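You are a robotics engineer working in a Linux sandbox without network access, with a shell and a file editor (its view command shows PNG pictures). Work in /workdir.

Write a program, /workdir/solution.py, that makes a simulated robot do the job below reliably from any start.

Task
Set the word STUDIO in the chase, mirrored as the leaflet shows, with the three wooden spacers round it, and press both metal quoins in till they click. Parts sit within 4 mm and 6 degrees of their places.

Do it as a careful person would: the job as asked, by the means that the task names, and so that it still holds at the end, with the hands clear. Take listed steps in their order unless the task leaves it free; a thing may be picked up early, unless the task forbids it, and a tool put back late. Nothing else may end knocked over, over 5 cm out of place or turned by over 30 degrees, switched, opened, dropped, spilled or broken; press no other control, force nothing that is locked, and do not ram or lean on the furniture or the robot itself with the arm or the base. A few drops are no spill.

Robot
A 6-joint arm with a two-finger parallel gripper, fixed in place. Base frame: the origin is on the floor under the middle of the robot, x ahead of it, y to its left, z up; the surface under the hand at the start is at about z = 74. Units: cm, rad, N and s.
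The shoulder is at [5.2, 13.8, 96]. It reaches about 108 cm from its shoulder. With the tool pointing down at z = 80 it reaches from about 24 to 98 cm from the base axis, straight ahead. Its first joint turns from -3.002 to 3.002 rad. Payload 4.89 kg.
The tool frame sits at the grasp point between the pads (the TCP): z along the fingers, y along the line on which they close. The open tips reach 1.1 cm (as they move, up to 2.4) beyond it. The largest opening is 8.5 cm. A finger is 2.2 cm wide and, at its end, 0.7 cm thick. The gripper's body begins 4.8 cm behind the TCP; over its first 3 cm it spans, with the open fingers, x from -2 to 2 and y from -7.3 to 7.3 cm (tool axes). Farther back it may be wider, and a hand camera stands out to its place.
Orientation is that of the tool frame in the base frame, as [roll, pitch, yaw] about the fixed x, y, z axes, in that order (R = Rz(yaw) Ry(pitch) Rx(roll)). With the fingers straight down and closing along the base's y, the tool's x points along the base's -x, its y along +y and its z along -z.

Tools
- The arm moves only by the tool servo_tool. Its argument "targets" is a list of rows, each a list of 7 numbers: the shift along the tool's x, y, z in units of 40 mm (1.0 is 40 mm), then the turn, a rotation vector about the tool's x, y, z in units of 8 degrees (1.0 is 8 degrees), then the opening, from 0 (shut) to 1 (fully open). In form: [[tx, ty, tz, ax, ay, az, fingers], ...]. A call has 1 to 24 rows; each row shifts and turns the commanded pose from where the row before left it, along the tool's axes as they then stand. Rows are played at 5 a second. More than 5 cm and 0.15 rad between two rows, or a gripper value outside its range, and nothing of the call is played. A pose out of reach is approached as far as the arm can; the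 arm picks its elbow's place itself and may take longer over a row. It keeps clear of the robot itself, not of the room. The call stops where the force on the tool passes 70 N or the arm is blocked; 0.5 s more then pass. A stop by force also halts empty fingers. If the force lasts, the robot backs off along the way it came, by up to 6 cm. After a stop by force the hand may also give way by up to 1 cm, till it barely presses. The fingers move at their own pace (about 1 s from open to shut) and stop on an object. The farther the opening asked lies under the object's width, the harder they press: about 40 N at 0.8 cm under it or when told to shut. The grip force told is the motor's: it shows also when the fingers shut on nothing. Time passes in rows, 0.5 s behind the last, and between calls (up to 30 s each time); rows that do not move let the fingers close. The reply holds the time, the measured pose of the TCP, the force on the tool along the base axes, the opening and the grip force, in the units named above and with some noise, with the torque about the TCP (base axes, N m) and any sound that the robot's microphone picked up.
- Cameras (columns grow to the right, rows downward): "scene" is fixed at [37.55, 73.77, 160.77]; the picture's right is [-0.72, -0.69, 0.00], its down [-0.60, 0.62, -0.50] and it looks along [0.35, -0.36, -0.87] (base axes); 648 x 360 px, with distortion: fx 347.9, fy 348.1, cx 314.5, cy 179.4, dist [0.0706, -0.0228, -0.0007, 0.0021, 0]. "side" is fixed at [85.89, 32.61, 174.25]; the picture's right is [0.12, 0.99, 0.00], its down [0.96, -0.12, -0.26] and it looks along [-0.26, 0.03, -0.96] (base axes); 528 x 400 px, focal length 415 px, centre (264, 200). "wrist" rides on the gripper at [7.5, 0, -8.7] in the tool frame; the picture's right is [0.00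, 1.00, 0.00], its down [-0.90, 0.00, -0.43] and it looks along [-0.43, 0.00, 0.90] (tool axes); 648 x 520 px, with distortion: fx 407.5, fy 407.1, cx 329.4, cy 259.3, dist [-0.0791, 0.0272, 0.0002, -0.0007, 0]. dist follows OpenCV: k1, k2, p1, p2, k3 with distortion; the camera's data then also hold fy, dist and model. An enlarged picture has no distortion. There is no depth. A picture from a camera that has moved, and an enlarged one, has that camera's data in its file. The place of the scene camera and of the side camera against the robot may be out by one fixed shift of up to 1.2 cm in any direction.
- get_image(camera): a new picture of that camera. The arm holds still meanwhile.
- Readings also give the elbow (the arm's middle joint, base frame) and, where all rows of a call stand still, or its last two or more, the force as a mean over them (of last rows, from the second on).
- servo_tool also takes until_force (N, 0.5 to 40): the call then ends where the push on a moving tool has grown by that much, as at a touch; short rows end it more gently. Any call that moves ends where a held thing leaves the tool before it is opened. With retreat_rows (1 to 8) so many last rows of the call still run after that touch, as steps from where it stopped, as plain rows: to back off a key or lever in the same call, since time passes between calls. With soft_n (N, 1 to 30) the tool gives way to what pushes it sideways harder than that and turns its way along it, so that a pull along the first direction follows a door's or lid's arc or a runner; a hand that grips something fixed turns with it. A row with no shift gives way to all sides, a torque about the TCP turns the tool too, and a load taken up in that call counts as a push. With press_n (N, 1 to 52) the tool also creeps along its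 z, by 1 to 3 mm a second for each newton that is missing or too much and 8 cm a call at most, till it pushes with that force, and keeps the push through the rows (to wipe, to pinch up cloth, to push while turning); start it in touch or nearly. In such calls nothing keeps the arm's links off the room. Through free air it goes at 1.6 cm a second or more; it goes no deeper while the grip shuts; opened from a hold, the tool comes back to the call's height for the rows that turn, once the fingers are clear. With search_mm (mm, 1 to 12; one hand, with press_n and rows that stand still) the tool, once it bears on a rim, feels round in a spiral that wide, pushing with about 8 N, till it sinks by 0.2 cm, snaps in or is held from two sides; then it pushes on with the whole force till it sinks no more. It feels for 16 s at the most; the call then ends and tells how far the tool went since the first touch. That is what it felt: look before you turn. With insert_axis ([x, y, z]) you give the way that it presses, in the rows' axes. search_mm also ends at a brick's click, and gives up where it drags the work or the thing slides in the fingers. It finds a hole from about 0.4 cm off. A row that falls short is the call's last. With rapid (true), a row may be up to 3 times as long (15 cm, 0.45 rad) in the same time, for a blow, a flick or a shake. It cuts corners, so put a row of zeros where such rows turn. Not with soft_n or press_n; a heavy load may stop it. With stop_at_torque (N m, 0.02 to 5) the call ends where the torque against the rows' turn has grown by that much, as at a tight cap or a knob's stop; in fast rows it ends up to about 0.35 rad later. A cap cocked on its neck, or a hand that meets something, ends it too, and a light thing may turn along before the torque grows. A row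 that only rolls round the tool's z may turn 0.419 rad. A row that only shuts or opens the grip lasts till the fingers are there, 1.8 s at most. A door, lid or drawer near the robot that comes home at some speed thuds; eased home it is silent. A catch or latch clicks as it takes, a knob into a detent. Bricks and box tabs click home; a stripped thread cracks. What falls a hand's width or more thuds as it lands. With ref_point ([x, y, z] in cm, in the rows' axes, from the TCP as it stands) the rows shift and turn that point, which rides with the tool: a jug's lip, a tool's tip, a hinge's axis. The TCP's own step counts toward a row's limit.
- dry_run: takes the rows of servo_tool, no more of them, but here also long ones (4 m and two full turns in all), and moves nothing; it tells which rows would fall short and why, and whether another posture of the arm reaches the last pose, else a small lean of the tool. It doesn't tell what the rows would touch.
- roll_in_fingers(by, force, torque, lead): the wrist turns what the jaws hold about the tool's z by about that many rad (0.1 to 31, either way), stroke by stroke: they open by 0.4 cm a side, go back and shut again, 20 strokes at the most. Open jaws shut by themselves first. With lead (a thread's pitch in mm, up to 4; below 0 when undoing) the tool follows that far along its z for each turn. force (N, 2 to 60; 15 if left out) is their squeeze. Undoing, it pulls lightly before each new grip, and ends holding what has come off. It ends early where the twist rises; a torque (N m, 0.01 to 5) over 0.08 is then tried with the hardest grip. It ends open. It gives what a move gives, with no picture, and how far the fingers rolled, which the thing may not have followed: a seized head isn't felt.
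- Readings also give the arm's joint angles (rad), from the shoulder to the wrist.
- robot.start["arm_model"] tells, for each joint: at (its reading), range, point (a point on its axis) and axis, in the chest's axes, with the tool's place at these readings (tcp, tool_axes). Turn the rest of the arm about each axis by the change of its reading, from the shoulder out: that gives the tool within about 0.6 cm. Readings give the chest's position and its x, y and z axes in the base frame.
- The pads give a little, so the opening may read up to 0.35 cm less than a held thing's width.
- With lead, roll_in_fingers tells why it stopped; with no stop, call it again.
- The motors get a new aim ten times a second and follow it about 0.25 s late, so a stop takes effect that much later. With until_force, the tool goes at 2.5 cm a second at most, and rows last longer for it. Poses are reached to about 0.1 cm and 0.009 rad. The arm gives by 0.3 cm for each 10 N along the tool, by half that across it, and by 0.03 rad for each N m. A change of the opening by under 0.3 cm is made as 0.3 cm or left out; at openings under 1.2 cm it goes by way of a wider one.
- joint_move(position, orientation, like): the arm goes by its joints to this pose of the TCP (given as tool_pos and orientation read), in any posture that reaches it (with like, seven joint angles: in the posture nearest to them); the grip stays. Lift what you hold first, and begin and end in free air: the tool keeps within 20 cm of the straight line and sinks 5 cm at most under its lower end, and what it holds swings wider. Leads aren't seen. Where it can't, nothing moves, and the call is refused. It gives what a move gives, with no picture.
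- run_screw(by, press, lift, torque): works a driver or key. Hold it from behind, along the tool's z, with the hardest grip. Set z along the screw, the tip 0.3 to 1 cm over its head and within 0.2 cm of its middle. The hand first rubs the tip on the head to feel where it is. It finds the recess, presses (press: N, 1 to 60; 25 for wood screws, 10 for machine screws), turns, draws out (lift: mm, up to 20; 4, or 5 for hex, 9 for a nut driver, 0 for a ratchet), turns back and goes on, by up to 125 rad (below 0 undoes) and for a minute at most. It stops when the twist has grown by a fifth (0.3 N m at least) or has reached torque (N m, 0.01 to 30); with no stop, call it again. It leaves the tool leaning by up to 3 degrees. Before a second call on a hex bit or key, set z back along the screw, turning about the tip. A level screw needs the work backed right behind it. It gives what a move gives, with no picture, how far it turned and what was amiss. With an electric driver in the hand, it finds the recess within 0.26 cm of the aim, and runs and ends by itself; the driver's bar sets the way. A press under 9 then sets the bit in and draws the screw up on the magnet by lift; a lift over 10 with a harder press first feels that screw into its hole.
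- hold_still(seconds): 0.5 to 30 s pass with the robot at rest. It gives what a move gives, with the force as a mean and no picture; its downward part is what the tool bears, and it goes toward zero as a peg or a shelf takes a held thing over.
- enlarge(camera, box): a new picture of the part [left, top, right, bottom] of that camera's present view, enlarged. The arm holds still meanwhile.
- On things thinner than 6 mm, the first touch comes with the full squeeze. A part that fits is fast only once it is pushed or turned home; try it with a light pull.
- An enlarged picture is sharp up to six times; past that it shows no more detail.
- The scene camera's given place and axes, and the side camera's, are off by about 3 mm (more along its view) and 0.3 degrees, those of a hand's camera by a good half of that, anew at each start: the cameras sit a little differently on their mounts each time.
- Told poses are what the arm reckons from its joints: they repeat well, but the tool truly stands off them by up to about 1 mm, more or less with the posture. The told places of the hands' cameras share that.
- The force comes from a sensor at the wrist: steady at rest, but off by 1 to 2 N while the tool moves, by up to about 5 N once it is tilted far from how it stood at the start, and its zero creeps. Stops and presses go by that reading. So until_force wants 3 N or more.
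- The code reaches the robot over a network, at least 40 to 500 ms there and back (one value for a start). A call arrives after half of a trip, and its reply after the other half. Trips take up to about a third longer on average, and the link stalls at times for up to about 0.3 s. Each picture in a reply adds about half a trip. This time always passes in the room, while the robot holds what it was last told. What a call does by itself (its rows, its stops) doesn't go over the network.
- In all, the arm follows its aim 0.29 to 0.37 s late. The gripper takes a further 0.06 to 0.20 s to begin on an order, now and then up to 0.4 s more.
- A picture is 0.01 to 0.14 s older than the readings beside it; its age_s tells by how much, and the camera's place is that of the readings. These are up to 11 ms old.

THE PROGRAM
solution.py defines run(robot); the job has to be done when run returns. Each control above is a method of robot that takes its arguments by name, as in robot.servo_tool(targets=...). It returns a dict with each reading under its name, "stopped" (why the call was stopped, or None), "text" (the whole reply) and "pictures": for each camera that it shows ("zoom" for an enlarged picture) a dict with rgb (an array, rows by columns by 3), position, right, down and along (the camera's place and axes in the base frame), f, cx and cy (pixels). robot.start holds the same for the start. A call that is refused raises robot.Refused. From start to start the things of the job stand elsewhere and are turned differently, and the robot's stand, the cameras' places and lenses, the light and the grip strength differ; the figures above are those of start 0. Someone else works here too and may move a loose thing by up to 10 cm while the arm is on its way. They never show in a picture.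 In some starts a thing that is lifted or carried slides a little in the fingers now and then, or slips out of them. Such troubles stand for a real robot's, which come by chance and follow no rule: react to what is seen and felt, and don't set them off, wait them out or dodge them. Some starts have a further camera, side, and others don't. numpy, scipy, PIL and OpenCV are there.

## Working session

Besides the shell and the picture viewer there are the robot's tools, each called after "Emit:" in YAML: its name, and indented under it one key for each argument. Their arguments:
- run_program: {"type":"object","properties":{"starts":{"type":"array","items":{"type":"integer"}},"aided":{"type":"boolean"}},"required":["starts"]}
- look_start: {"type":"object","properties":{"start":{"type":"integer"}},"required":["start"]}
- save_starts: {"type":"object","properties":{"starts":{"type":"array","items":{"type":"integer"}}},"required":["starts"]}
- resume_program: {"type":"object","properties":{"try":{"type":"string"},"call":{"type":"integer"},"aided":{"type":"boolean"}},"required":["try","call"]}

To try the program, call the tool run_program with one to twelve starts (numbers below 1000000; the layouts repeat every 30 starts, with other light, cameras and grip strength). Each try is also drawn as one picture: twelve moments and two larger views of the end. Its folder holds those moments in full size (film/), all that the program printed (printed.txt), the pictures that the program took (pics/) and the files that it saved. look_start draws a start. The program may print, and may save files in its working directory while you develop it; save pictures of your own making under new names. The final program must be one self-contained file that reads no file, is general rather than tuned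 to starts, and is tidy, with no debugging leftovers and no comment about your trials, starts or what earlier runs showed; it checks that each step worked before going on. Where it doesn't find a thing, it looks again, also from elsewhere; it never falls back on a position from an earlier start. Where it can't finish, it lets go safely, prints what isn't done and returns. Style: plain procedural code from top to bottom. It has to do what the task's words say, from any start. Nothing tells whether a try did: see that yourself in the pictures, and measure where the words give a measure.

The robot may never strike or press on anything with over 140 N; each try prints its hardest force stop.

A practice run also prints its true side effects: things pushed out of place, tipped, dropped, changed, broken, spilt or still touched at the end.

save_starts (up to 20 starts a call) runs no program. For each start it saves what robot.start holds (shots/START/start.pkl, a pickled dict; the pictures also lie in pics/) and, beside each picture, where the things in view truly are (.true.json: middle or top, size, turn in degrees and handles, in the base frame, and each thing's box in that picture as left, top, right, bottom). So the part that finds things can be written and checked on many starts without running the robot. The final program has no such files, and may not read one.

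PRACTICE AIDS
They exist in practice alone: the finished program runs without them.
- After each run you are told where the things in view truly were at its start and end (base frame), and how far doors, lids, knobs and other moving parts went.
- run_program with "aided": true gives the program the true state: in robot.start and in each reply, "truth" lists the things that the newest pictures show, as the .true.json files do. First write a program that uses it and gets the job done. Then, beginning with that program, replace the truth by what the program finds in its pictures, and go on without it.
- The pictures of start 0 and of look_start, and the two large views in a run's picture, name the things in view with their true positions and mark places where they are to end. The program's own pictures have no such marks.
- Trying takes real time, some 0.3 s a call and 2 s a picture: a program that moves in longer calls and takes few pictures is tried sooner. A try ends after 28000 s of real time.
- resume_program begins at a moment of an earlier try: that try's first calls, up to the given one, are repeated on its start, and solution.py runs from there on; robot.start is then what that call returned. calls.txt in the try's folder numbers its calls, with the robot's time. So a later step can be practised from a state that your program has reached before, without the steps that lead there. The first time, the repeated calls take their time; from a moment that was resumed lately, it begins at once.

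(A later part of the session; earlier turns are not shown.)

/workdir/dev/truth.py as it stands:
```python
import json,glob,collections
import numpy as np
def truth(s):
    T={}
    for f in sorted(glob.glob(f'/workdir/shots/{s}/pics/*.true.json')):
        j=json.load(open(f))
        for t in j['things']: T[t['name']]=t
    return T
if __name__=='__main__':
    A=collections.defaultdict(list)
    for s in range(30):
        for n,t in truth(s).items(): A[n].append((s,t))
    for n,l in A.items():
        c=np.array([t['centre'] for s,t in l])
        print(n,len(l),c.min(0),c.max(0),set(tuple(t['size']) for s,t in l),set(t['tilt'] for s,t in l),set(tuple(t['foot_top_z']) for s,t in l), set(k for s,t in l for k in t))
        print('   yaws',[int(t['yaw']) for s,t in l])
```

View /workdir/runs/003_start8/pics/000_wrist.png

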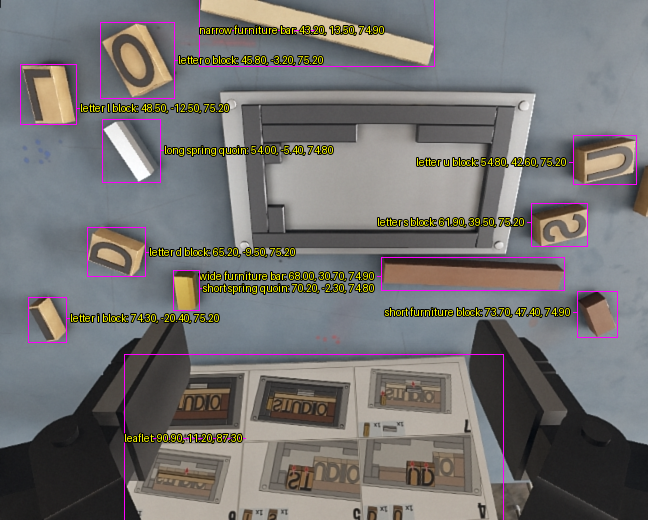

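```bash
cd /workdir && cat > solution.py <<'E'
import numpy as np, pickle
def run(robot):
    r=robot.enlarge(camera='scene',box=[155,0,335,165])
    print(r['text'])
    r=robot.joint_move(position=[62,33,100],orientation=[3.14159,0,3.14159])
    print(r['text'], r.keys())
    r=robot.get_image(camera='wrist')
    print(r['text'], r.keys())
    print(r.get('truth'))
    r=robot.joint_move(position=[74,33,102],orientation=[3.14159,0.6,3.14159])
    print(r['text'])
    r=robot.get_image(camera='wrist')
    print(r.get('truth'))
    r=robot.servo_tool(targets=[[0,0,-0.5,0,0,0,1]])
    print(r['text'], r.keys(), r['pictures'].keys())
    r=robot.dry_run(targets=[[0,0,-0.5,0,0,0,1]])
    print(r)
E
```

```text
(no output)
```

Emit:
run_program:
  starts: [0]
  aided: true

```text
start 0: the program ran to its end; ended at 4 s after 7 calls; force stops 0; side effects: none; picture: runs/004_start0/film.png
truly, at the start (base frame, cm): wide furniture bar middle [83.1, 22.9, 74.9], turned -91.0 degrees; narrow furniture bar middle [51.4, 45.1, 74.9], turned 87.0 degrees; short furniture block middle [89.0, 56.9, 74.9], turned -50.0 degrees; letter o block middle [67.1, -2.7, 75.2], turned 97.0 degrees; letter i block middle [73.9, 13.6, 75.2], turned -37.0 degrees; letter d block middle [81.9, 4.8, 75.2], turned 151.0 degrees; letter u block middle [57.6, 55.4, 75.2], turned 162.0 degrees; letter t block middle [82.4, 47.5, 75.2], turned 166.0 degrees; letter s block middle [74.6, 63.1, 75.2], turned -158.0 degrees; short spring quoin middle [52.7, 25.6, 74.8], turned -174.0 degrees; long spring quoin middle [64.4, 12.8, 74.8], turned 177.0 degrees; letter l block middle [58.5, 2.5, 75.2], turned -92.0 degrees
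truly, at the end (base frame, cm): wide furniture bar middle [83.1, 22.9, 74.9], turned -91.0 degrees; narrow furniture bar middle [51.4, 45.1, 74.9], turned 87.0 degrees; short furniture block middle [89.0, 56.9, 74.9], turned -50.0 degrees; letter o block middle [67.1, -2.7, 75.2], turned 97.0 degrees; letter i block middle [73.9, 13.6, 75.2], turned -37.0 degrees; letter d block middle [81.9, 4.8, 75.2], turned 151.0 degrees; letter u block middle [57.6, 55.4, 75.2], turned 162.0 degrees; letter t block middle [82.4, 47.5, 75.2], turned 166.0 degrees; letter s block middle [74.6, 63.1, 75.2], turned -158.0 degrees; short spring quoin middle [52.7, 25.6, 74.8], turned -174.0 degrees; long spring quoin middle [64.4, 12.8, 74.8], turned 177.0 degrees; leaflet middle [103.3, 29.8, 87.3], turned -94.0 degrees; letter n block middle [68.0, 65.0, 75.2], turned -88.0 degrees; letter l block middle [58.5, 2.5, 75.2], turned -92.0 degrees
, 1.759, 0.281]
elbow: [22.01, 6.38, 134.8]
joints allow a turn about the tool's z of: [2.618, -3.316]
chest position: [0.01, 0.01, 96.0]
chest axes: [[1.0, 0.0, 0.0001], [0.0, 1.0, 0.0], [-0.0001, 0.0, 1.0]] dict_keys(['stopped', 'text', 't', 'tool_pos', 'orientation', 'wrist_force', 'ft_torque', 'grip_width', 'grip_force', 'joint angles', 'elbow', "joints allow a turn about the tool's z of", 'chest position', 'chest axes', 'truth', 'pictures']) dict_keys([])
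{'stopped': None, 'text': 'every row is in reach', 'every row is in reach': '', 'truth': [{'name': 'wide furniture bar', 'centre': [83.1, 22.9, 74.9], 'size': [20.6, 2.5, 1.9], 'yaw': -91.0, 'tilt': 0, 'foot_top_z': [74.0, 75.9]}, {'name': 'narrow furniture bar', 'centre': [51.4, 45.1, 74.9], 'size': [20.6, 1.7, 1.9], 'yaw': 87.0, 'tilt': 0, 'foot_top_z': [74.0, 75.9]}, {'name': 'short furniture block', 'centre': [89.0, 56.9, 74.9], 'size': [2.5, 5.1, 1.9], 'yaw': -50.0, 'tilt': 0, 'foot_top_z': [74.0, 75.9]}, {'name': 'letter o block', 'centre': [67.1, -2.7, 75.2], 'size': [3.6, 5.1, 2.3], 'yaw': 97.0, 'tilt': 0, 'foot_top_z': [74.0, 76.3]}, {'name': 'letter i block', 'centre': [73.9, 13.6, 75.2], 'size': [1.4, 5.1, 2.3], 'yaw': -37.0, 'tilt': 0, 'foot_top_z': [74.0, 76.3]}, {'name': 'letter d block', 'centre': [81.9, 4.8, 75.2], 'size': [3.4, 5.1, 2.3], 'yaw': 151.0, 'tilt': 0, 'foot_top_z': [74.0, 76.3]}, {'name': 'letter u block', 'centre': [57.6, 55.4, 75.2], 'size': [3.3, 5.1, 2.3], 'yaw': 162.0, 'tilt': 0, 'foot_top_z': [74.0, 76.3]}, {'name': 'letter t block', 'centre': [82.4, 47.5, 75.2], 'size': [3.1, 5.1, 2.3], 'yaw': 166.0, 'tilt': 0, 'foot_top_z': [74.0, 76.3]}, {'name': 'letter s block', 'centre': [74.6, 63.1, 75.2], 'size': [3.1, 5.1, 2.3], 'yaw': -158.0, 'tilt': 0, 'foot_top_z': [74.0, 76.3]}, {'name': 'short spring quoin', 'centre': [52.7, 25.6, 74.8], 'size': [1.7, 4.4, 2.1], 'yaw': -174.0, 'tilt': 90, 'foot_top_z': [74.0, 75.7]}, {'name': 'long spring quoin', 'centre': [64.4, 12.8, 74.8], 'size': [5.8, 1.7, 2.1], 'yaw': 177.0, 'tilt': 90, 'foot_top_z': [74.0, 75.7]}, {'name': 'leaflet', 'centre': [103.3, 29.8, 87.3], 'size': [42.0, 19.3, 26.5], 'yaw': -94.0, 'tilt': 0, 'foot_top_z': [74.0, 100.5]}, {'name': 'letter n block', 'centre': [68.0, 65.0, 75.2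], 'size': [3.5, 5.1, 2.3], 'yaw': -88.0, 'tilt': 0, 'foot_top_z': [74.0, 76.3]}, {'name': 'letter l block', 'centre': [58.5, 2.5, 75.2], 'size': [2.8, 5.1, 2.3], 'yaw': -92.0, 'tilt': 0, 'foot_top_z': [74.0, 76.3]}], 'pictures': {}}
```

```bash
cd /workdir && ls runs/004_start0 runs/004_start0/pics; cat runs/004_start0/calls.txt; cut -c1-300 runs/004_start0/printed.txt | head -60; cat runs/004_start0/pics/*zoom.json
```

```text
runs/004_start0:
calls.txt
film
film.png
pics
printed.txt
solution.py

runs/004_start0/pics:
000_scene.json
000_scene.png
000_side.json
000_side.png
000_wrist.json
000_wrist.png
001_zoom.json
001_zoom.png
003_wrist.json
003_wrist.png
005_wrist.json
005_wrist.png
1 0.1 s enlarge
2 1.4 s joint_move
3 1.5 s get_image
4 3.3 s joint_move
5 3.4 s get_image
6 4.3 s servo_tool
7 4.4 s dry_run
2.22 times; it has an f, cx and cy of its own
t: 1.4
tool_pos: [61.97, 33.0, 99.96]
orientation: [-3.138, -0.003, 3.142]
wrist_force: [0.4, 0.4, -0.7]
ft_torque: [-0.05, 0.05, 0.02]
grip_width: 8.53
grip_force: 0.1
joint angles: [0.326, 0.389, 0.0, 1.47, 1.855, 1.574, 0.326]
elbow: [21.0, 5.8, 135.29]
chest position: [0.01, 0.02, 96.0]
chest axes: [[1.0, 0.0002, 0.0], [-0.0002, 1.0, -0.0001], [0.0, 0.0001, 1.0]] dict_keys(['stopped', 'text', 't', 'tool_pos', 'orientation', 'wrist_force', 'ft_torque', 'grip_width', 'grip_force', 'joint angles', 'elbow', 'chest position', 'chest axes', 'truth', 'pictures'])
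taken dict_keys(['stopped', 'text', 'taken', 'truth', 'pictures'])
[{'name': 'wide furniture bar', 'centre': [83.1, 22.9, 74.9], 'size': [20.6, 2.5, 1.9], 'yaw': -91.0, 'tilt': 0, 'foot_top_z': [74.0, 75.9]}, {'name': 'narrow furniture bar', 'centre': [51.4, 45.1, 74.9], 'size': [20.6, 1.7, 1.9], 'yaw': 87.0, 'tilt': 0, 'foot_top_z': [74.0, 75.9]}, {'name': 'short 
t: 3.3
tool_pos: [73.99, 33.02, 102.0]
orientation: [-3.142, 0.599, -3.138]
wrist_force: [-2.3, -0.4, -0.1]
ft_torque: [0.01, -0.31, -0.02]
grip_width: 8.53
grip_force: 0.2
joint angles: [0.333, 0.456, 0.0, 1.581, 2.611, 1.754, 0.274]
elbow: [23.48, 6.79, 134.21]
chest position: [0.01, 0.01, 96.0]
chest axes: [[1.0, 0.0, 0.0], [0.0, 1.0, 0.0], [0.0, 0.0, 1.0]]
[{'name': 'wide furniture bar', 'centre': [83.1, 22.9, 74.9], 'size': [20.6, 2.5, 1.9], 'yaw': -91.0, 'tilt': 0, 'foot_top_z': [74.0, 75.9]}, {'name': 'narrow furniture bar', 'centre': [51.4, 45.1, 74.9], 'size': [20.6, 1.7, 1.9], 'yaw': 87.0, 'tilt': 0, 'foot_top_z': [74.0, 75.9]}, {'name': 'short 
t: 4.3
tool_pos: [72.83, 32.99, 103.61]
orientation: [-3.14, 0.602, -3.138]
wrist_force: [-1.7, -0.6, 0.0]
ft_torque: [0.04, -0.22, -0.02]
grip_width: 8.53
grip_force: 0.0
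joint angles: [0.34, 0.417, 0.0, 1.593, 2.587, 1.759, 0.281]
elbow: [22.01, 6.38, 134.8]
joints allow a turn about the tool's z of: [2.618, -3.316]
chest position: [0.01, 0.01, 96.0]
chest axes: [[1.0, 0.0, 0.0001], [0.0, 1.0, 0.0], [-0.0001, 0.0, 1.0]] dict_keys(['stopped', 'text', 't', 'tool_pos', 'orientation', 'wrist_force', 'ft_torque', 'grip_width', 'grip_force', 'joint angles', 'elbow', "joints allow a turn about the tool's z of", 'chest position', 'chest axes', 'truth', 
{'stopped': None, 'text': 'every row is in reach', 'every row is in reach': '', 'truth': [{'name': 'wide furniture bar', 'centre': [83.1, 22.9, 74.9], 'size': [20.6, 2.5, 1.9], 'yaw': -91.0, 'tilt': 0, 'foot_top_z': [74.0, 75.9]}, {'name': 'narrow furniture bar', 'centre': [51.4, 45.1, 74.9], 'size'
{"position": [37.55, 73.77, 160.77], "right": [-0.7205, -0.6934, 0.0], "down": [-0.6012, 0.6247, -0.4984], "along": [0.3456, -0.3591, -0.867], "f": 771.6, "cx": 476.1, "cy": 390.5, "age_s": 0.124}
```

View /workdir/runs/004_start0/pics/001_zoom.png

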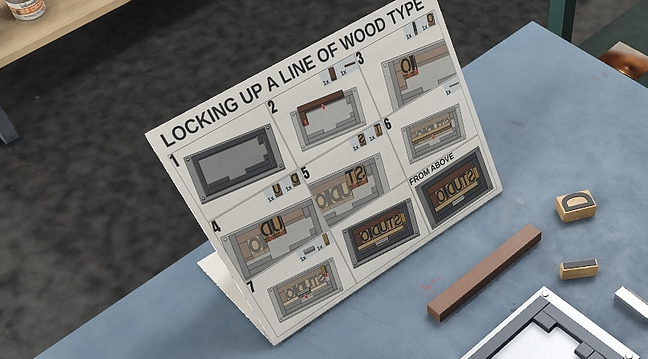

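View /workdir/runs/004_start0/pics/005_wrist.png

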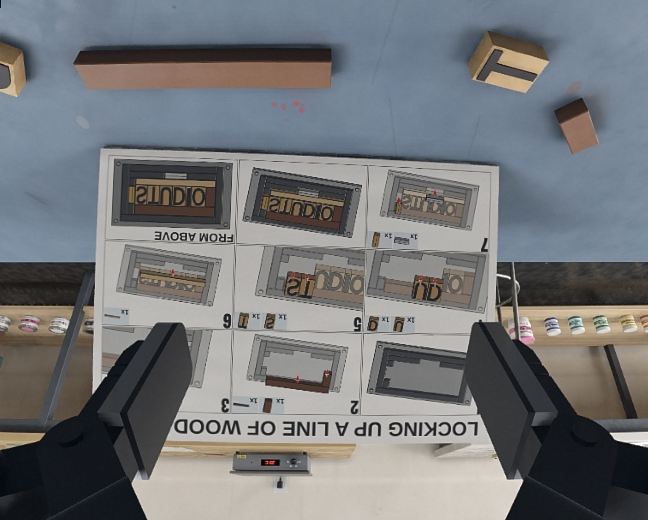

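View /workdir/runs/004_start0/film.png

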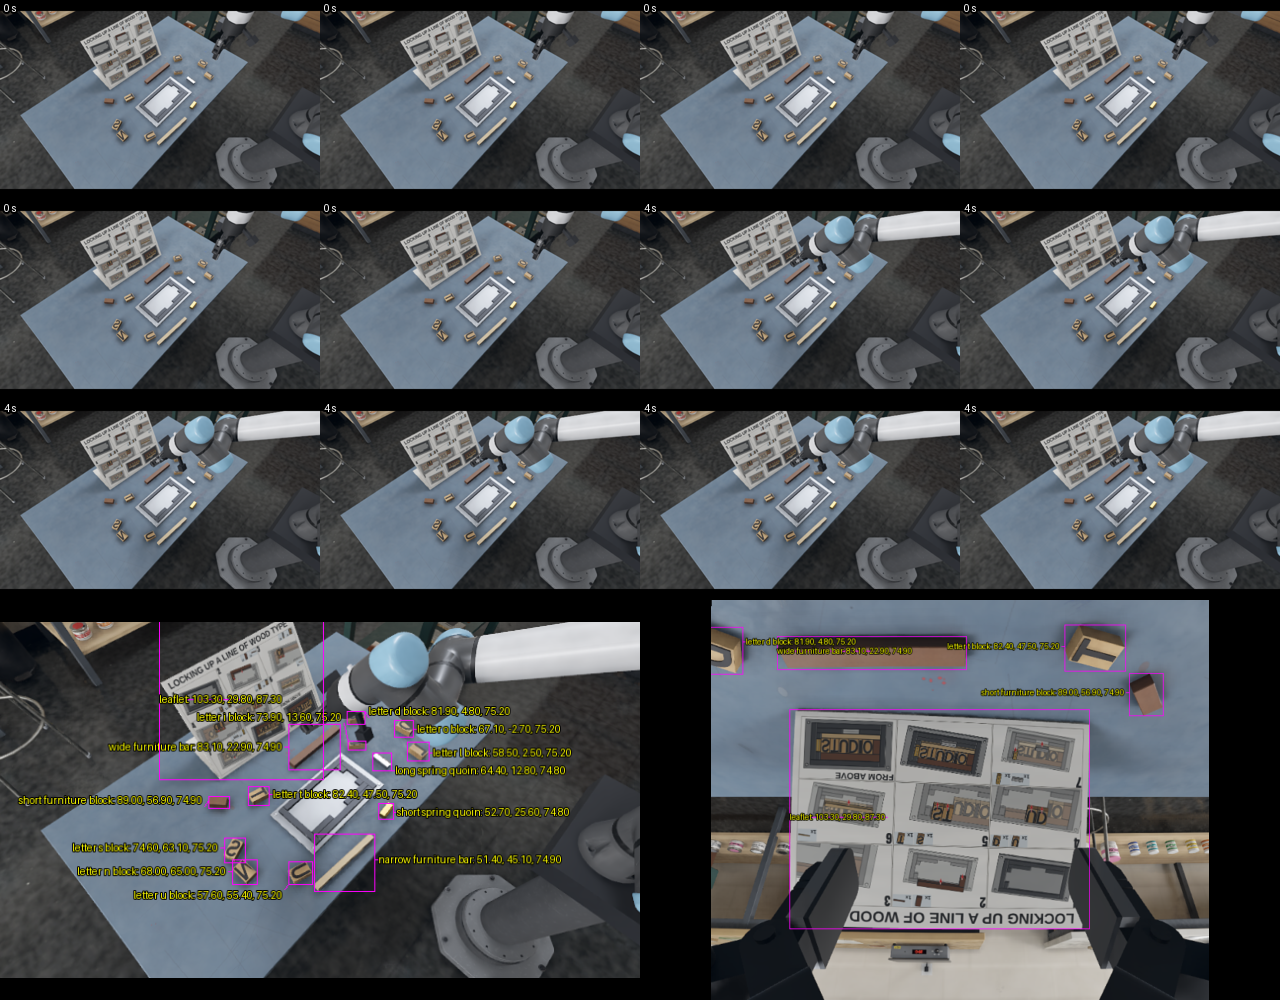

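```bash
cd /workdir && cat > solution.py <<'E'
import numpy as np, pickle
def run(robot):
    r=robot.joint_move(position=[74,33,102],orientation=[3.14159,0.6,3.14159])
    for b in ([100,150,240,245],[235,150,370,250],[360,160,500,255],[100,235,240,332],[232,240,370,335],[360,240,495,340],[230,325,370,420]):
        robot.enlarge(camera='wrist',box=b)
    r=robot.joint_move(position=[74,20,102],orientation=[3.14159,0.6,3.14159])
    robot.enlarge(camera='wrist',box=[220,320,370,425])
    r=robot.joint_move(position=[70,33,96],orientation=[3.14159,-0.3,3.14159])
    robot.get_image(camera='wrist')
    r=robot.joint_move(position=[66,33,88],orientation=[3.14159,0,3.14159])
    robot.get_image(camera='wrist')
    r=robot.joint_move(position=[66,25,84],orientation=[3.14159,0,1.5708])
    robot.get_image(camera='wrist')
    r=robot.joint_move(position=[62,35,84],orientation=[3.14159,0,0.3])
    robot.get_image(camera='wrist')
    r=robot.joint_move(position=[65,12.8,80],orientation=[3.14159,0,2.4])
    robot.get_image(camera='wrist')
    r=robot.joint_move(position=[54,24.6,80],orientation=[3.14159,0,2.4])
    robot.get_image(camera='wrist')
E
```

```text
(no output)
```

Emit:
run_program:
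  starts: [0]
  aided: true

```text
start 0: the program crashed; ended at 13 s after 17 calls; force stops 0; side effects: none; picture: runs/005_start0/film.png
truly, at the start (base frame, cm): wide furniture bar middle [83.1, 22.9, 74.9], turned -91.0 degrees; narrow furniture bar middle [51.4, 45.1, 74.9], turned 87.0 degrees; short furniture block middle [89.0, 56.9, 74.9], turned -50.0 degrees; letter o block middle [67.1, -2.7, 75.2], turned 97.0 degrees; letter i block middle [73.9, 13.6, 75.2], turned -37.0 degrees; letter d block middle [81.9, 4.8, 75.2], turned 151.0 degrees; letter u block middle [57.6, 55.4, 75.2], turned 162.0 degrees; letter t block middle [82.4, 47.5, 75.2], turned 166.0 degrees; letter s block middle [74.6, 63.1, 75.2], turned -158.0 degrees; short spring quoin middle [52.7, 25.6, 74.8], turned -174.0 degrees; long spring quoin middle [64.4, 12.8, 74.8], turned 177.0 degrees; letter l block middle [58.5, 2.5, 75.2], turned -92.0 degrees
truly, at the end (base frame, cm): wide furniture bar middle [83.1, 22.9, 74.9], turned -91.0 degrees; narrow furniture bar middle [51.4, 45.1, 74.9], turned 87.0 degrees; short furniture block middle [89.0, 56.9, 74.9], turned -50.0 degrees; letter o block middle [67.1, -2.7, 75.2], turned 97.0 degrees; letter i block middle [73.9, 13.6, 75.2], turned -37.0 degrees; letter d block middle [81.9, 4.8, 75.2], turned 151.0 degrees; letter u block middle [57.6, 55.4, 75.2], turned 162.0 degrees; letter t block middle [82.4, 47.5, 75.2], turned 166.0 degrees; letter s block middle [74.6, 63.1, 75.2], turned -158.0 degrees; short spring quoin middle [52.7, 25.6, 74.8], turned -174.0 degrees; long spring quoin middle [64.4, 12.8, 74.8], turned 177.0 degrees; letter l block middle [58.5, 2.5, 75.2], turned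 -92.0 degrees; leaflet middle [103.3, 29.8, 87.3], turned -94.0 degrees; letter n block middle [68.0, 65.0, 75.2], turned -88.0 degrees
Traceback (most recent call last):
  File "solution.py", line 14, in run
    r=robot.joint_move(position=[62,35,84],orientation=[3.14159,0,0.3])
Refused: it found no way there; nothing moved
```

```bash
cd /workdir && ls runs/005_start0/pics/*.png; cat > dev/tile.py <<'E'
import sys,cv2,numpy as np,os
def tile(ims,name,cols=3,labels=None):
    H=max(i.shape[0] for i in ims);W=max(i.shape[1] for i in ims)
    out=np.zeros((H*((len(ims)+cols-1)//cols),W*cols,3),np.uint8)
    for k,i in enumerate(ims):
        if i.ndim==2: i=cv2.cvtColor(i,cv2.COLOR_GRAY2BGR)
        i=i.copy()
        if labels: cv2.putText(i,str(labels[k]),(4,16),0,0.5,(0,255,255),1)
        out[k//cols*H:k//cols*H+i.shape[0],k%cols*W:k%cols*W+i.shape[1]]=i
    cv2.imwrite(name,out)
if __name__=='__main__':
    name,cols,rot=sys.argv[1],int(sys.argv[2]),int(sys.argv[3])
    ims=[cv2.imread(f) for f in sys.argv[4:]]
    if rot: ims=[i[::-1,::-1] for i in ims]
    tile(ims,name,cols,[os.path.basename(f) for f in sys.argv[4:]])
E
P=runs/005_start0/pics; python3 dev/tile.py v/a.png 3 1 $P/008_zoom.png $P/010_zoom.png $P/007_zoom.png $P/006_zoom.png $P/005_zoom.png $P/004_zoom.png $P/003_zoom.png $P/002_zoom.png;  python3 dev/tile.py v/b.png 3 0 $P/01?_wrist.png
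```

```text
runs/005_start0/pics/000_scene.png
runs/005_start0/pics/000_side.png
runs/005_start0/pics/000_wrist.png
runs/005_start0/pics/002_zoom.png
runs/005_start0/pics/003_zoom.png
runs/005_start0/pics/004_zoom.png
runs/005_start0/pics/005_zoom.png
runs/005_start0/pics/006_zoom.png
runs/005_start0/pics/007_zoom.png
runs/005_start0/pics/008_zoom.png
runs/005_start0/pics/010_zoom.png
runs/005_start0/pics/013_wrist.png
runs/005_start0/pics/015_wrist.png
runs/005_start0/pics/017_wrist.png
```

View /workdir/v/a.png

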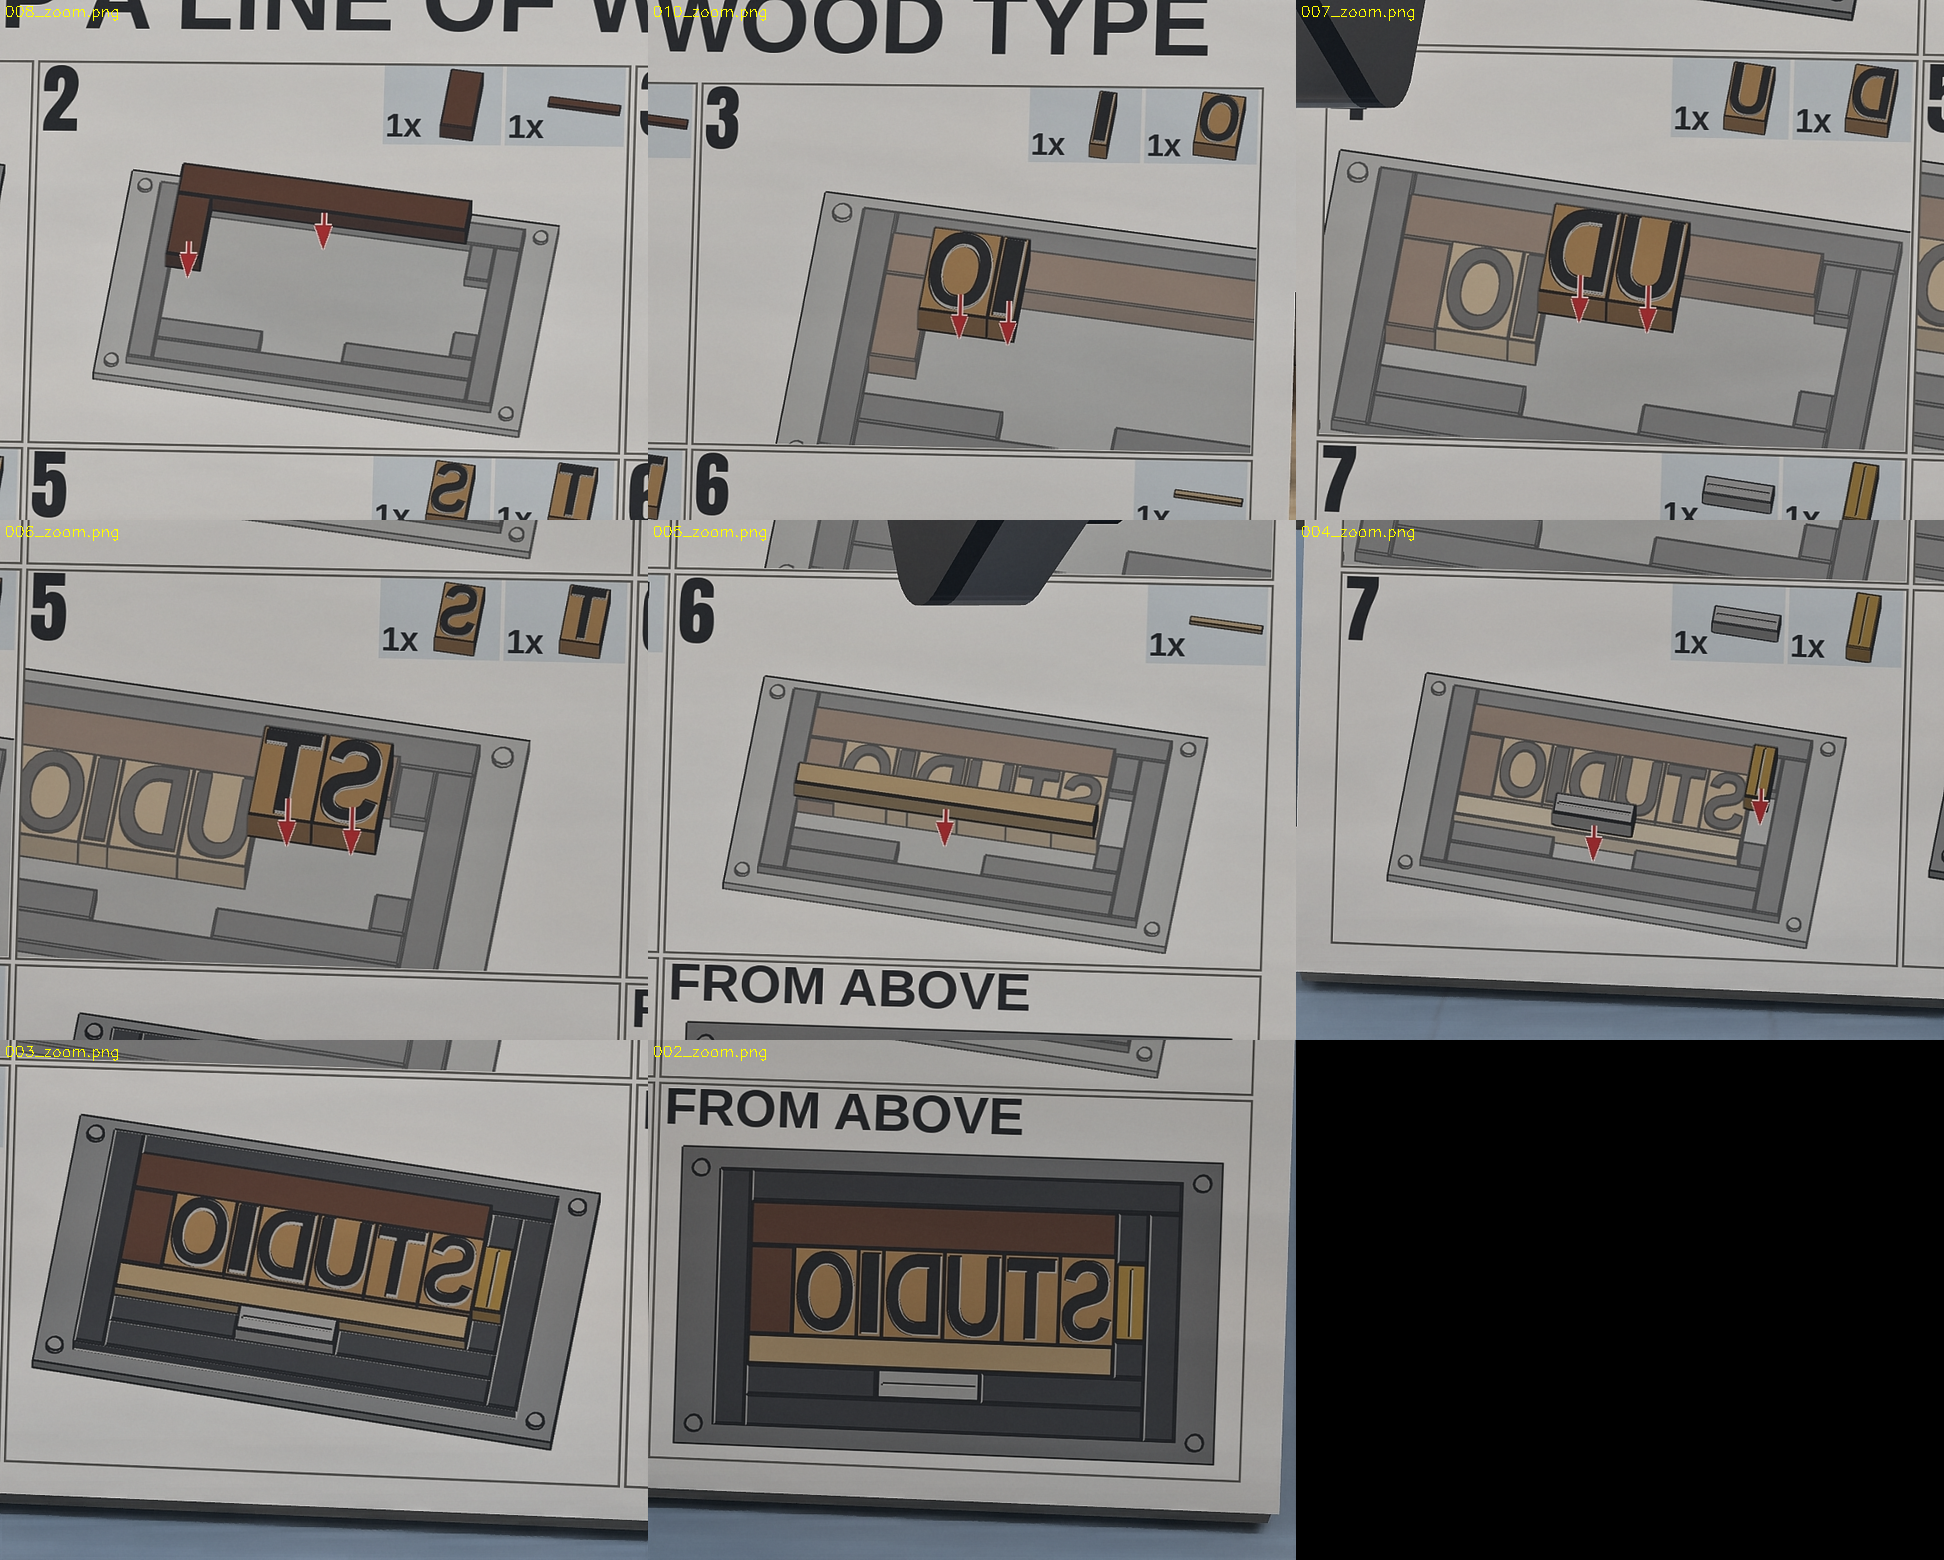

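View /workdir/v/b.png

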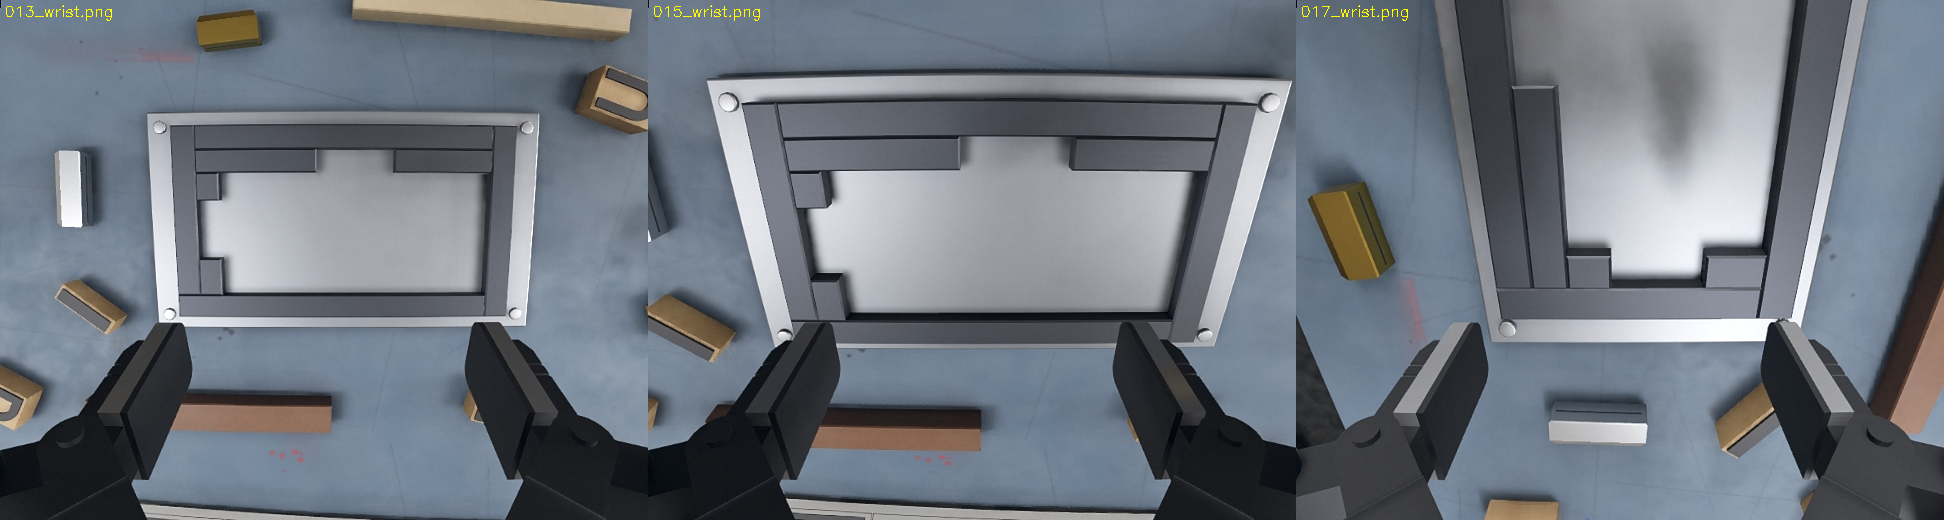

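```bash
cd /workdir && cat > dev/x_base.py <<'E'
import numpy as np, pickle, time
from scipy.spatial.transform import Rotation as Rot
S={}
def note(r):
    S['p']=np.array(r['tool_pos']); S['R']=Rot.from_euler('xyz',r['orientation']).as_matrix(); S['r']=r
    return r
def brief(r):
    return f"t={r['t']} p={r['tool_pos']} o={r['orientation']} F={r['wrist_force']} T={r['ft_torque']} w={r['grip_width']} gf={r['grip_force']} st={r['stopped']} "+str({k:v for k,v in r.items() if k not in ('t','tool_pos','orientation','wrist_force','ft_torque','grip_width','grip_force','stopped','text','joint angles','elbow','chest position','chest axes','truth','pictures',"joints allow a turn about the tool's z of")})
def down(yaw,tilt=0):
    # yaw: heading of tool x (camera side); tilt>0 : camera side goes up
    return Rot.from_euler('z',yaw,degrees=True).as_matrix()@np.diag([1.,-1,-1])@Rot.from_euler('y',tilt,degrees=True).as_matrix()
def go(robot,p,R,g,step=3.5,n=None,**kw):
    p=np.array(p,float); p0,R0=S['p'],S['R']
    rv=Rot.from_matrix(R0.T@R).as_rotvec()
    n=n or max(1,int(np.ceil(max(np.linalg.norm(p-p0)/step,np.linalg.norm(rv)/0.14))))
    rows=[];Rc=R0
    for i in range(n):
        rows.append([*(Rc.T@(p-p0)/n/4),*(np.degrees(rv)/n/8),g]); Rc=Rc@Rot.from_rotvec(rv/n).as_matrix()
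    rows=[[float(x) for x in r] for r in rows]
    for i in range(0,n,24):
        r=note(robot.servo_tool(targets=rows[i:i+24],**kw))
        if r['stopped']: break
    return r
E
cat dev/x_base.py > solution.py; cat >> solution.py <<'E'
def run(robot):
    note(robot.start)
    def pic(): robot.get_image(camera='wrist')
    def zoom(P,w=110):
        c=robot.get_image(camera='wrist')['pictures']['wrist']
        d=np.array(P)-c['position']; u=c['cx']+c['f']*d@c['right']/(d@c['along']); v=c['cy']+c['f']*d@c['down']/(d@c['along'])
        robot.enlarge(camera='wrist',box=[int(max(0,u-w)),int(max(0,v-w*.8)),int(min(648,u+w)),int(min(520,v+w*.8))])
    for p,y,t in [((70,33,92),180,-20),((66,33,90),180,0),((66,30,92),135,0),((66,31,94),90,-10),((64,33,92),45,0),((64,33,90),30,0),((64,33,92),120,0),((66,35,92),225,0),((66,35,94),270,-10),((64,35,92),315,0),((64,33,90),360,0),((66,33,90),270,0),((66,33,84),180,30),((66,26,80),180,0),((66,40,80),180,0),((66,26,80),90,0),((64,40,80),180,0),((64,40,80),270,0),((61,34,80),350,0),((66,33,85),260,0)]:
        r=go(robot,p,down(y,t),1); print(p,y,t,brief(r),r['joint angles']); pic()
    for p,y,t in [((64.4,12.8,79),267,10),((64.4,12.8,79),177,10),((64.4,12.8,79),87,10)]:
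        r=go(robot,p,down(y,t),1); print(p,y,t,brief(r)); zoom([64.4,12.8,74.8])
    for p,y,t in [((52.7,25.6,79),96,10),((52.7,25.6,79),186,10),((52.7,25.6,79),276,10),((52.7,25.6,79),366,10)]:
        r=go(robot,p,down(y,t),1); print(p,y,t,brief(r)); zoom([52.7,25.6,74.8])
    go(robot,(54,12,82),down(270),1)
    r=go(robot,(54,12,80),down(180),1); print(brief(r))
    print('zeros')
    for i in range(3): print(brief(note(robot.servo_tool(targets=[[0,0,0,0,0,0,1]]))))
    print('small')
    for i in range(6): print(brief(note(robot.servo_tool(targets=[[0.005,0.005,0,0,0,0.02,1]]))))
    for i in range(6): print(brief(note(robot.servo_tool(targets=[[-0.005,-0.005,0,0,0,-0.02,1]]))))
    print('correct')
    for i in range(3): print(brief(go(robot,(54,12,80),down(180),1)))
    for w in (8.5,7,6,5,4,3,2,1.4,0):
        g=w/8.5
        r=go(robot,(54,12,78),down(180),g); r=note(robot.servo_tool(targets=[[0,0,0,0,0,0,g]]*3)); print(w,brief(r))
        pic()
        r=go(robot,(54,12,74.5),down(180),g,n=24,until_force=3); print('  touch',brief(r))
        r=note(robot.hold_still(seconds=0.5)); print('  still',brief(r))
    print(r['text'])
    go(robot,(54,12,85),down(180),1)
E
python3 - <<'E'
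import sys; sys.path.insert(0,'/workdir/dev')
from truth import *
for s in range(30):
    T=truth(s)
    r={n:np.hypot(t['centre'][0]-6,t['centre'][1]) for n,t in T.items() if n!='leaflet'}
    print(s,'min %.0f'%min(r.values()),[(n,round(v,1),T[n]['centre'][:2]) for n,v in r.items() if v>87])
E
```

```text
0 min 53 [('short furniture block', np.float64(100.6), [89.0, 56.9]), ('letter t block', np.float64(90.0), [82.4, 47.5]), ('letter s block', np.float64(93.2), [74.6, 63.1])]
1 min 43 []
2 min 55 [('letter s block', np.float64(103.6), [86.5, 65.2])]
3 min 50 [('letter u block', np.float64(91.6), [85.3, 45.8]), ('letter t block', np.float64(95.6), [81.0, 59.3])]
4 min 46 [('letter u block', np.float64(97.2), [82.1, 60.4]), ('letter s block', np.float64(87.4), [74.3, 54.6])]
5 min 55 [('letter u block', np.float64(88.1), [77.0, 52.2])]
6 min 34 []
7 min 53 [('wide furniture bar', np.float64(87.0), [90.3, 21.7]), ('letter i block', np.float64(96.6), [102.6, -1.2]), ('letter t block', np.float64(91.5), [66.7, 68.5])]
8 min 40 []
9 min 51 [('short furniture block', np.float64(91.6), [73.9, 61.5]), ('letter u block', np.float64(88.2), [77.2, 52.0])]
10 min 36 [('letter u block', np.float64(87.5), [66.0, 63.7])]
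11 min 41 [('short furniture block', np.float64(90.4), [70.4, 63.4])]
12 min 53 [('short furniture block', np.float64(95.8), [84.6, 54.7])]
13 min 46 [('short furniture block', np.float64(89.5), [79.3, 51.4]), ('letter t block', np.float64(93.8), [61.6, 75.5]), ('letter s block', np.float64(89.5), [53.9, 75.6])]
14 min 48 [('short furniture block', np.float64(90.4), [72.6, 61.1])]
15 min 43 [('letter t block', np.float64(88.0), [72.2, 58.0])]
16 min 43 []
17 min 41 [('letter s block', np.float64(94.0), [71.6, 67.3])]
18 min 47 [('short furniture block', np.float64(93.8), [64.2, 73.6]), ('letter s block', np.float64(93.2), [73.2, 64.6])]
19 min 50 [('letter d block', np.float64(95.4), [101.4, -0.6]), ('letter s block', np.float64(87.0), [69.2, 59.8])]
20 min 44 []
21 min 51 [('letter u block', np.float64(94.1), [70.1, 68.9]), ('letter t block', np.float64(87.7), [82.2, 43.5])]
22 min 48 [('short furniture block', np.float64(87.2), [61.5, 67.2])]
23 min 44 [('short furniture block', np.float64(98.0), [62.2, 80.3]), ('letter u block', np.float64(88.9), [68.6, 63.1])]
24 min 54 [('letter o block', np.float64(92.7), [98.7, -0.3]), ('letter t block', np.float64(93.0), [81.9, 53.7]), ('letter s block', np.float64(88.7), [73.4, 57.6])]
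25 min 30 []
26 min 50 [('letter t block', np.float64(92.0), [79.4, 55.4])]
27 min 49 [('letter t block', np.float64(98.6), [74.7, 70.7]), ('letter s block', np.float64(89.8), [78.3, 53.2]), ('short spring quoin', np.float64(92.8), [98.8, -2.9])]
28 min 39 []
29 min 48 [('short furniture block', np.float64(96.0), [83.9, 56.1]), ('letter u block', np.float64(91.7), [75.8, 59.5]), ('letter t block', np.float64(88.0), [77.6, 51.2])]
```

Emit:
run_program:
  starts: [0]
  aided: true

```text
start 0: the program ran to its end; ended at 164 s after 127 calls; force stops 0; side effects: none; picture: runs/006_start0/film.png
truly, at the start (base frame, cm): wide furniture bar middle [83.1, 22.9, 74.9], turned -91.0 degrees; narrow furniture bar middle [51.4, 45.1, 74.9], turned 87.0 degrees; short furniture block middle [89.0, 56.9, 74.9], turned -50.0 degrees; letter o block middle [67.1, -2.7, 75.2], turned 97.0 degrees; letter i block middle [73.9, 13.6, 75.2], turned -37.0 degrees; letter d block middle [81.9, 4.8, 75.2], turned 151.0 degrees; letter u block middle [57.6, 55.4, 75.2], turned 162.0 degrees; letter t block middle [82.4, 47.5, 75.2], turned 166.0 degrees; letter s block middle [74.6, 63.1, 75.2], turned -158.0 degrees; short spring quoin middle [52.7, 25.6, 74.8], turned -174.0 degrees; long spring quoin middle [64.4, 12.8, 74.8], turned 177.0 degrees; letter l block middle [58.5, 2.5, 75.2], turned -92.0 degrees
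truly, at the end (base frame, cm): wide furniture bar middle [83.1, 22.9, 74.9], turned -91.0 degrees; narrow furniture bar middle [51.4, 45.1, 74.9], turned 87.0 degrees; short furniture block middle [89.0, 56.9, 74.9], turned -50.0 degrees; letter o block middle [67.1, -2.7, 75.2], turned 97.0 degrees; letter i block middle [73.9, 13.6, 75.2], turned -37.0 degrees; letter d block middle [81.9, 4.8, 75.2], turned 151.0 degrees; letter u block middle [57.6, 55.4, 75.2], turned 162.0 degrees; letter t block middle [82.4, 47.5, 75.2], turned 166.0 degrees; letter s block middle [74.6, 63.1, 75.2], turned -158.0 degrees; short spring quoin middle [52.7, 25.6, 74.8], turned -174.0 degrees; long spring quoin middle [64.4, 12.8, 74.8], turned 177.0 degrees; letter l block middle [58.5, 2.5, 75.2], turned -92.0 degrees
force': [-0.24, 0.16, -0.64]}
  touch t=147.1 p=[54.0, 11.98, 76.41] o=[-3.14, 0.0, -3.142] F=[-0.3, 0.3, 0.1] T=[-0.03, -0.05, 0.02] w=2.05 gf=0.1 st=stopped in row 14: the force on the tool changed by as much as was asked; the commanded pose now lies on the row's line, as far along as the tool got {'stopped in row 14': "the force on the tool changed by as much as was asked; the commanded pose now lies on the row's line, as far along as the tool got"}
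  still t=148.2 p=[54.0, 11.99, 76.41] o=[-3.14, 0.0, -3.142] F=[-0.6, 0.2, -0.1] T=[-0.01, -0.07, 0.02] w=2.05 gf=0.1 st=None {'mean force': [-0.46, 0.3, 0.07]}
1.4 t=151.1 p=[53.98, 11.99, 78.0] o=[3.138, 0.005, 3.142] F=[0.2, 0.2, -0.5] T=[-0.03, 0.03, -0.01] w=1.45 gf=0.1 st=None {'mean force': [0.08, 0.09, -0.43]}
  touch t=154.3 p=[53.99, 11.99, 76.4] o=[-3.14, 0.0, -3.141] F=[-0.1, 0.6, 0.2] T=[-0.07, -0.04, 0.0] w=1.45 gf=0.0 st=stopped in row 13: the force on the tool changed by as much as was asked; the commanded pose now lies on the row's line, as far along as the tool got {'stopped in row 13': "the force on the tool changed by as much as was asked; the commanded pose now lies on the row's line, as far along as the tool got"}
  still t=155.4 p=[53.99, 11.99, 76.4] o=[-3.14, 0.0, -3.141] F=[-0.3, 0.5, -0.1] T=[-0.06, -0.03, 0.01] w=1.45 gf=0.1 st=None {'mean force': [-0.18, 0.58, 0.13]}
0 t=158.3 p=[53.98, 12.0, 78.02] o=[-3.14, 0.0, -3.141] F=[-0.6, 0.9, -0.4] T=[-0.12, -0.09, 0.0] w=0.0 gf=28.8 st=None {'mean force': [-0.59, 0.79, -0.5]}
  touch t=161.6 p=[54.01, 12.02, 76.37] o=[-3.14, 0.0, -3.141] F=[-0.4, 0.5, 0.4] T=[-0.04, -0.02, 0.01] w=0.0 gf=29.0 st=stopped in row 13: the force on the tool changed by as much as was asked; the commanded pose now lies on the row's line, as far along as the tool got {'stopped in row 13': "the force on the tool changed by as much as was asked; the commanded pose now lies on the row's line, as far along as the tool got"}
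  still t=162.6 p=[54.01, 12.02, 76.37] o=[-3.14, 0.0, -3.141] F=[-0.1, 0.2, 0.4] T=[-0.03, 0.0, 0.01] w=0.0 gf=29.1 st=None {'mean force': [-0.26, 0.32, 0.3]}
t: 162.6
tool_pos: [54.01, 12.02, 76.37]
orientation: [-3.14, 0.0, -3.141]
wrist_force: [-0.1, 0.2, 0.4]
mean force: [-0.26, 0.32, 0.3]
ft_torque: [-0.03, 0.0, 0.01]
grip_width: 0.0
grip_force: 29.1
joint angles: [-0.028, 0.438, 0.0, 2.18, 2.616, 1.573, -0.028]
elbow: [24.0, 0.21, 134.49]
chest position: [0.01, 0.01, 96.0]
chest axes: [[1.0, 0.0, 0.0], [0.0, 1.0, 0.0], [0.0, 0.0, 1.0]]
```

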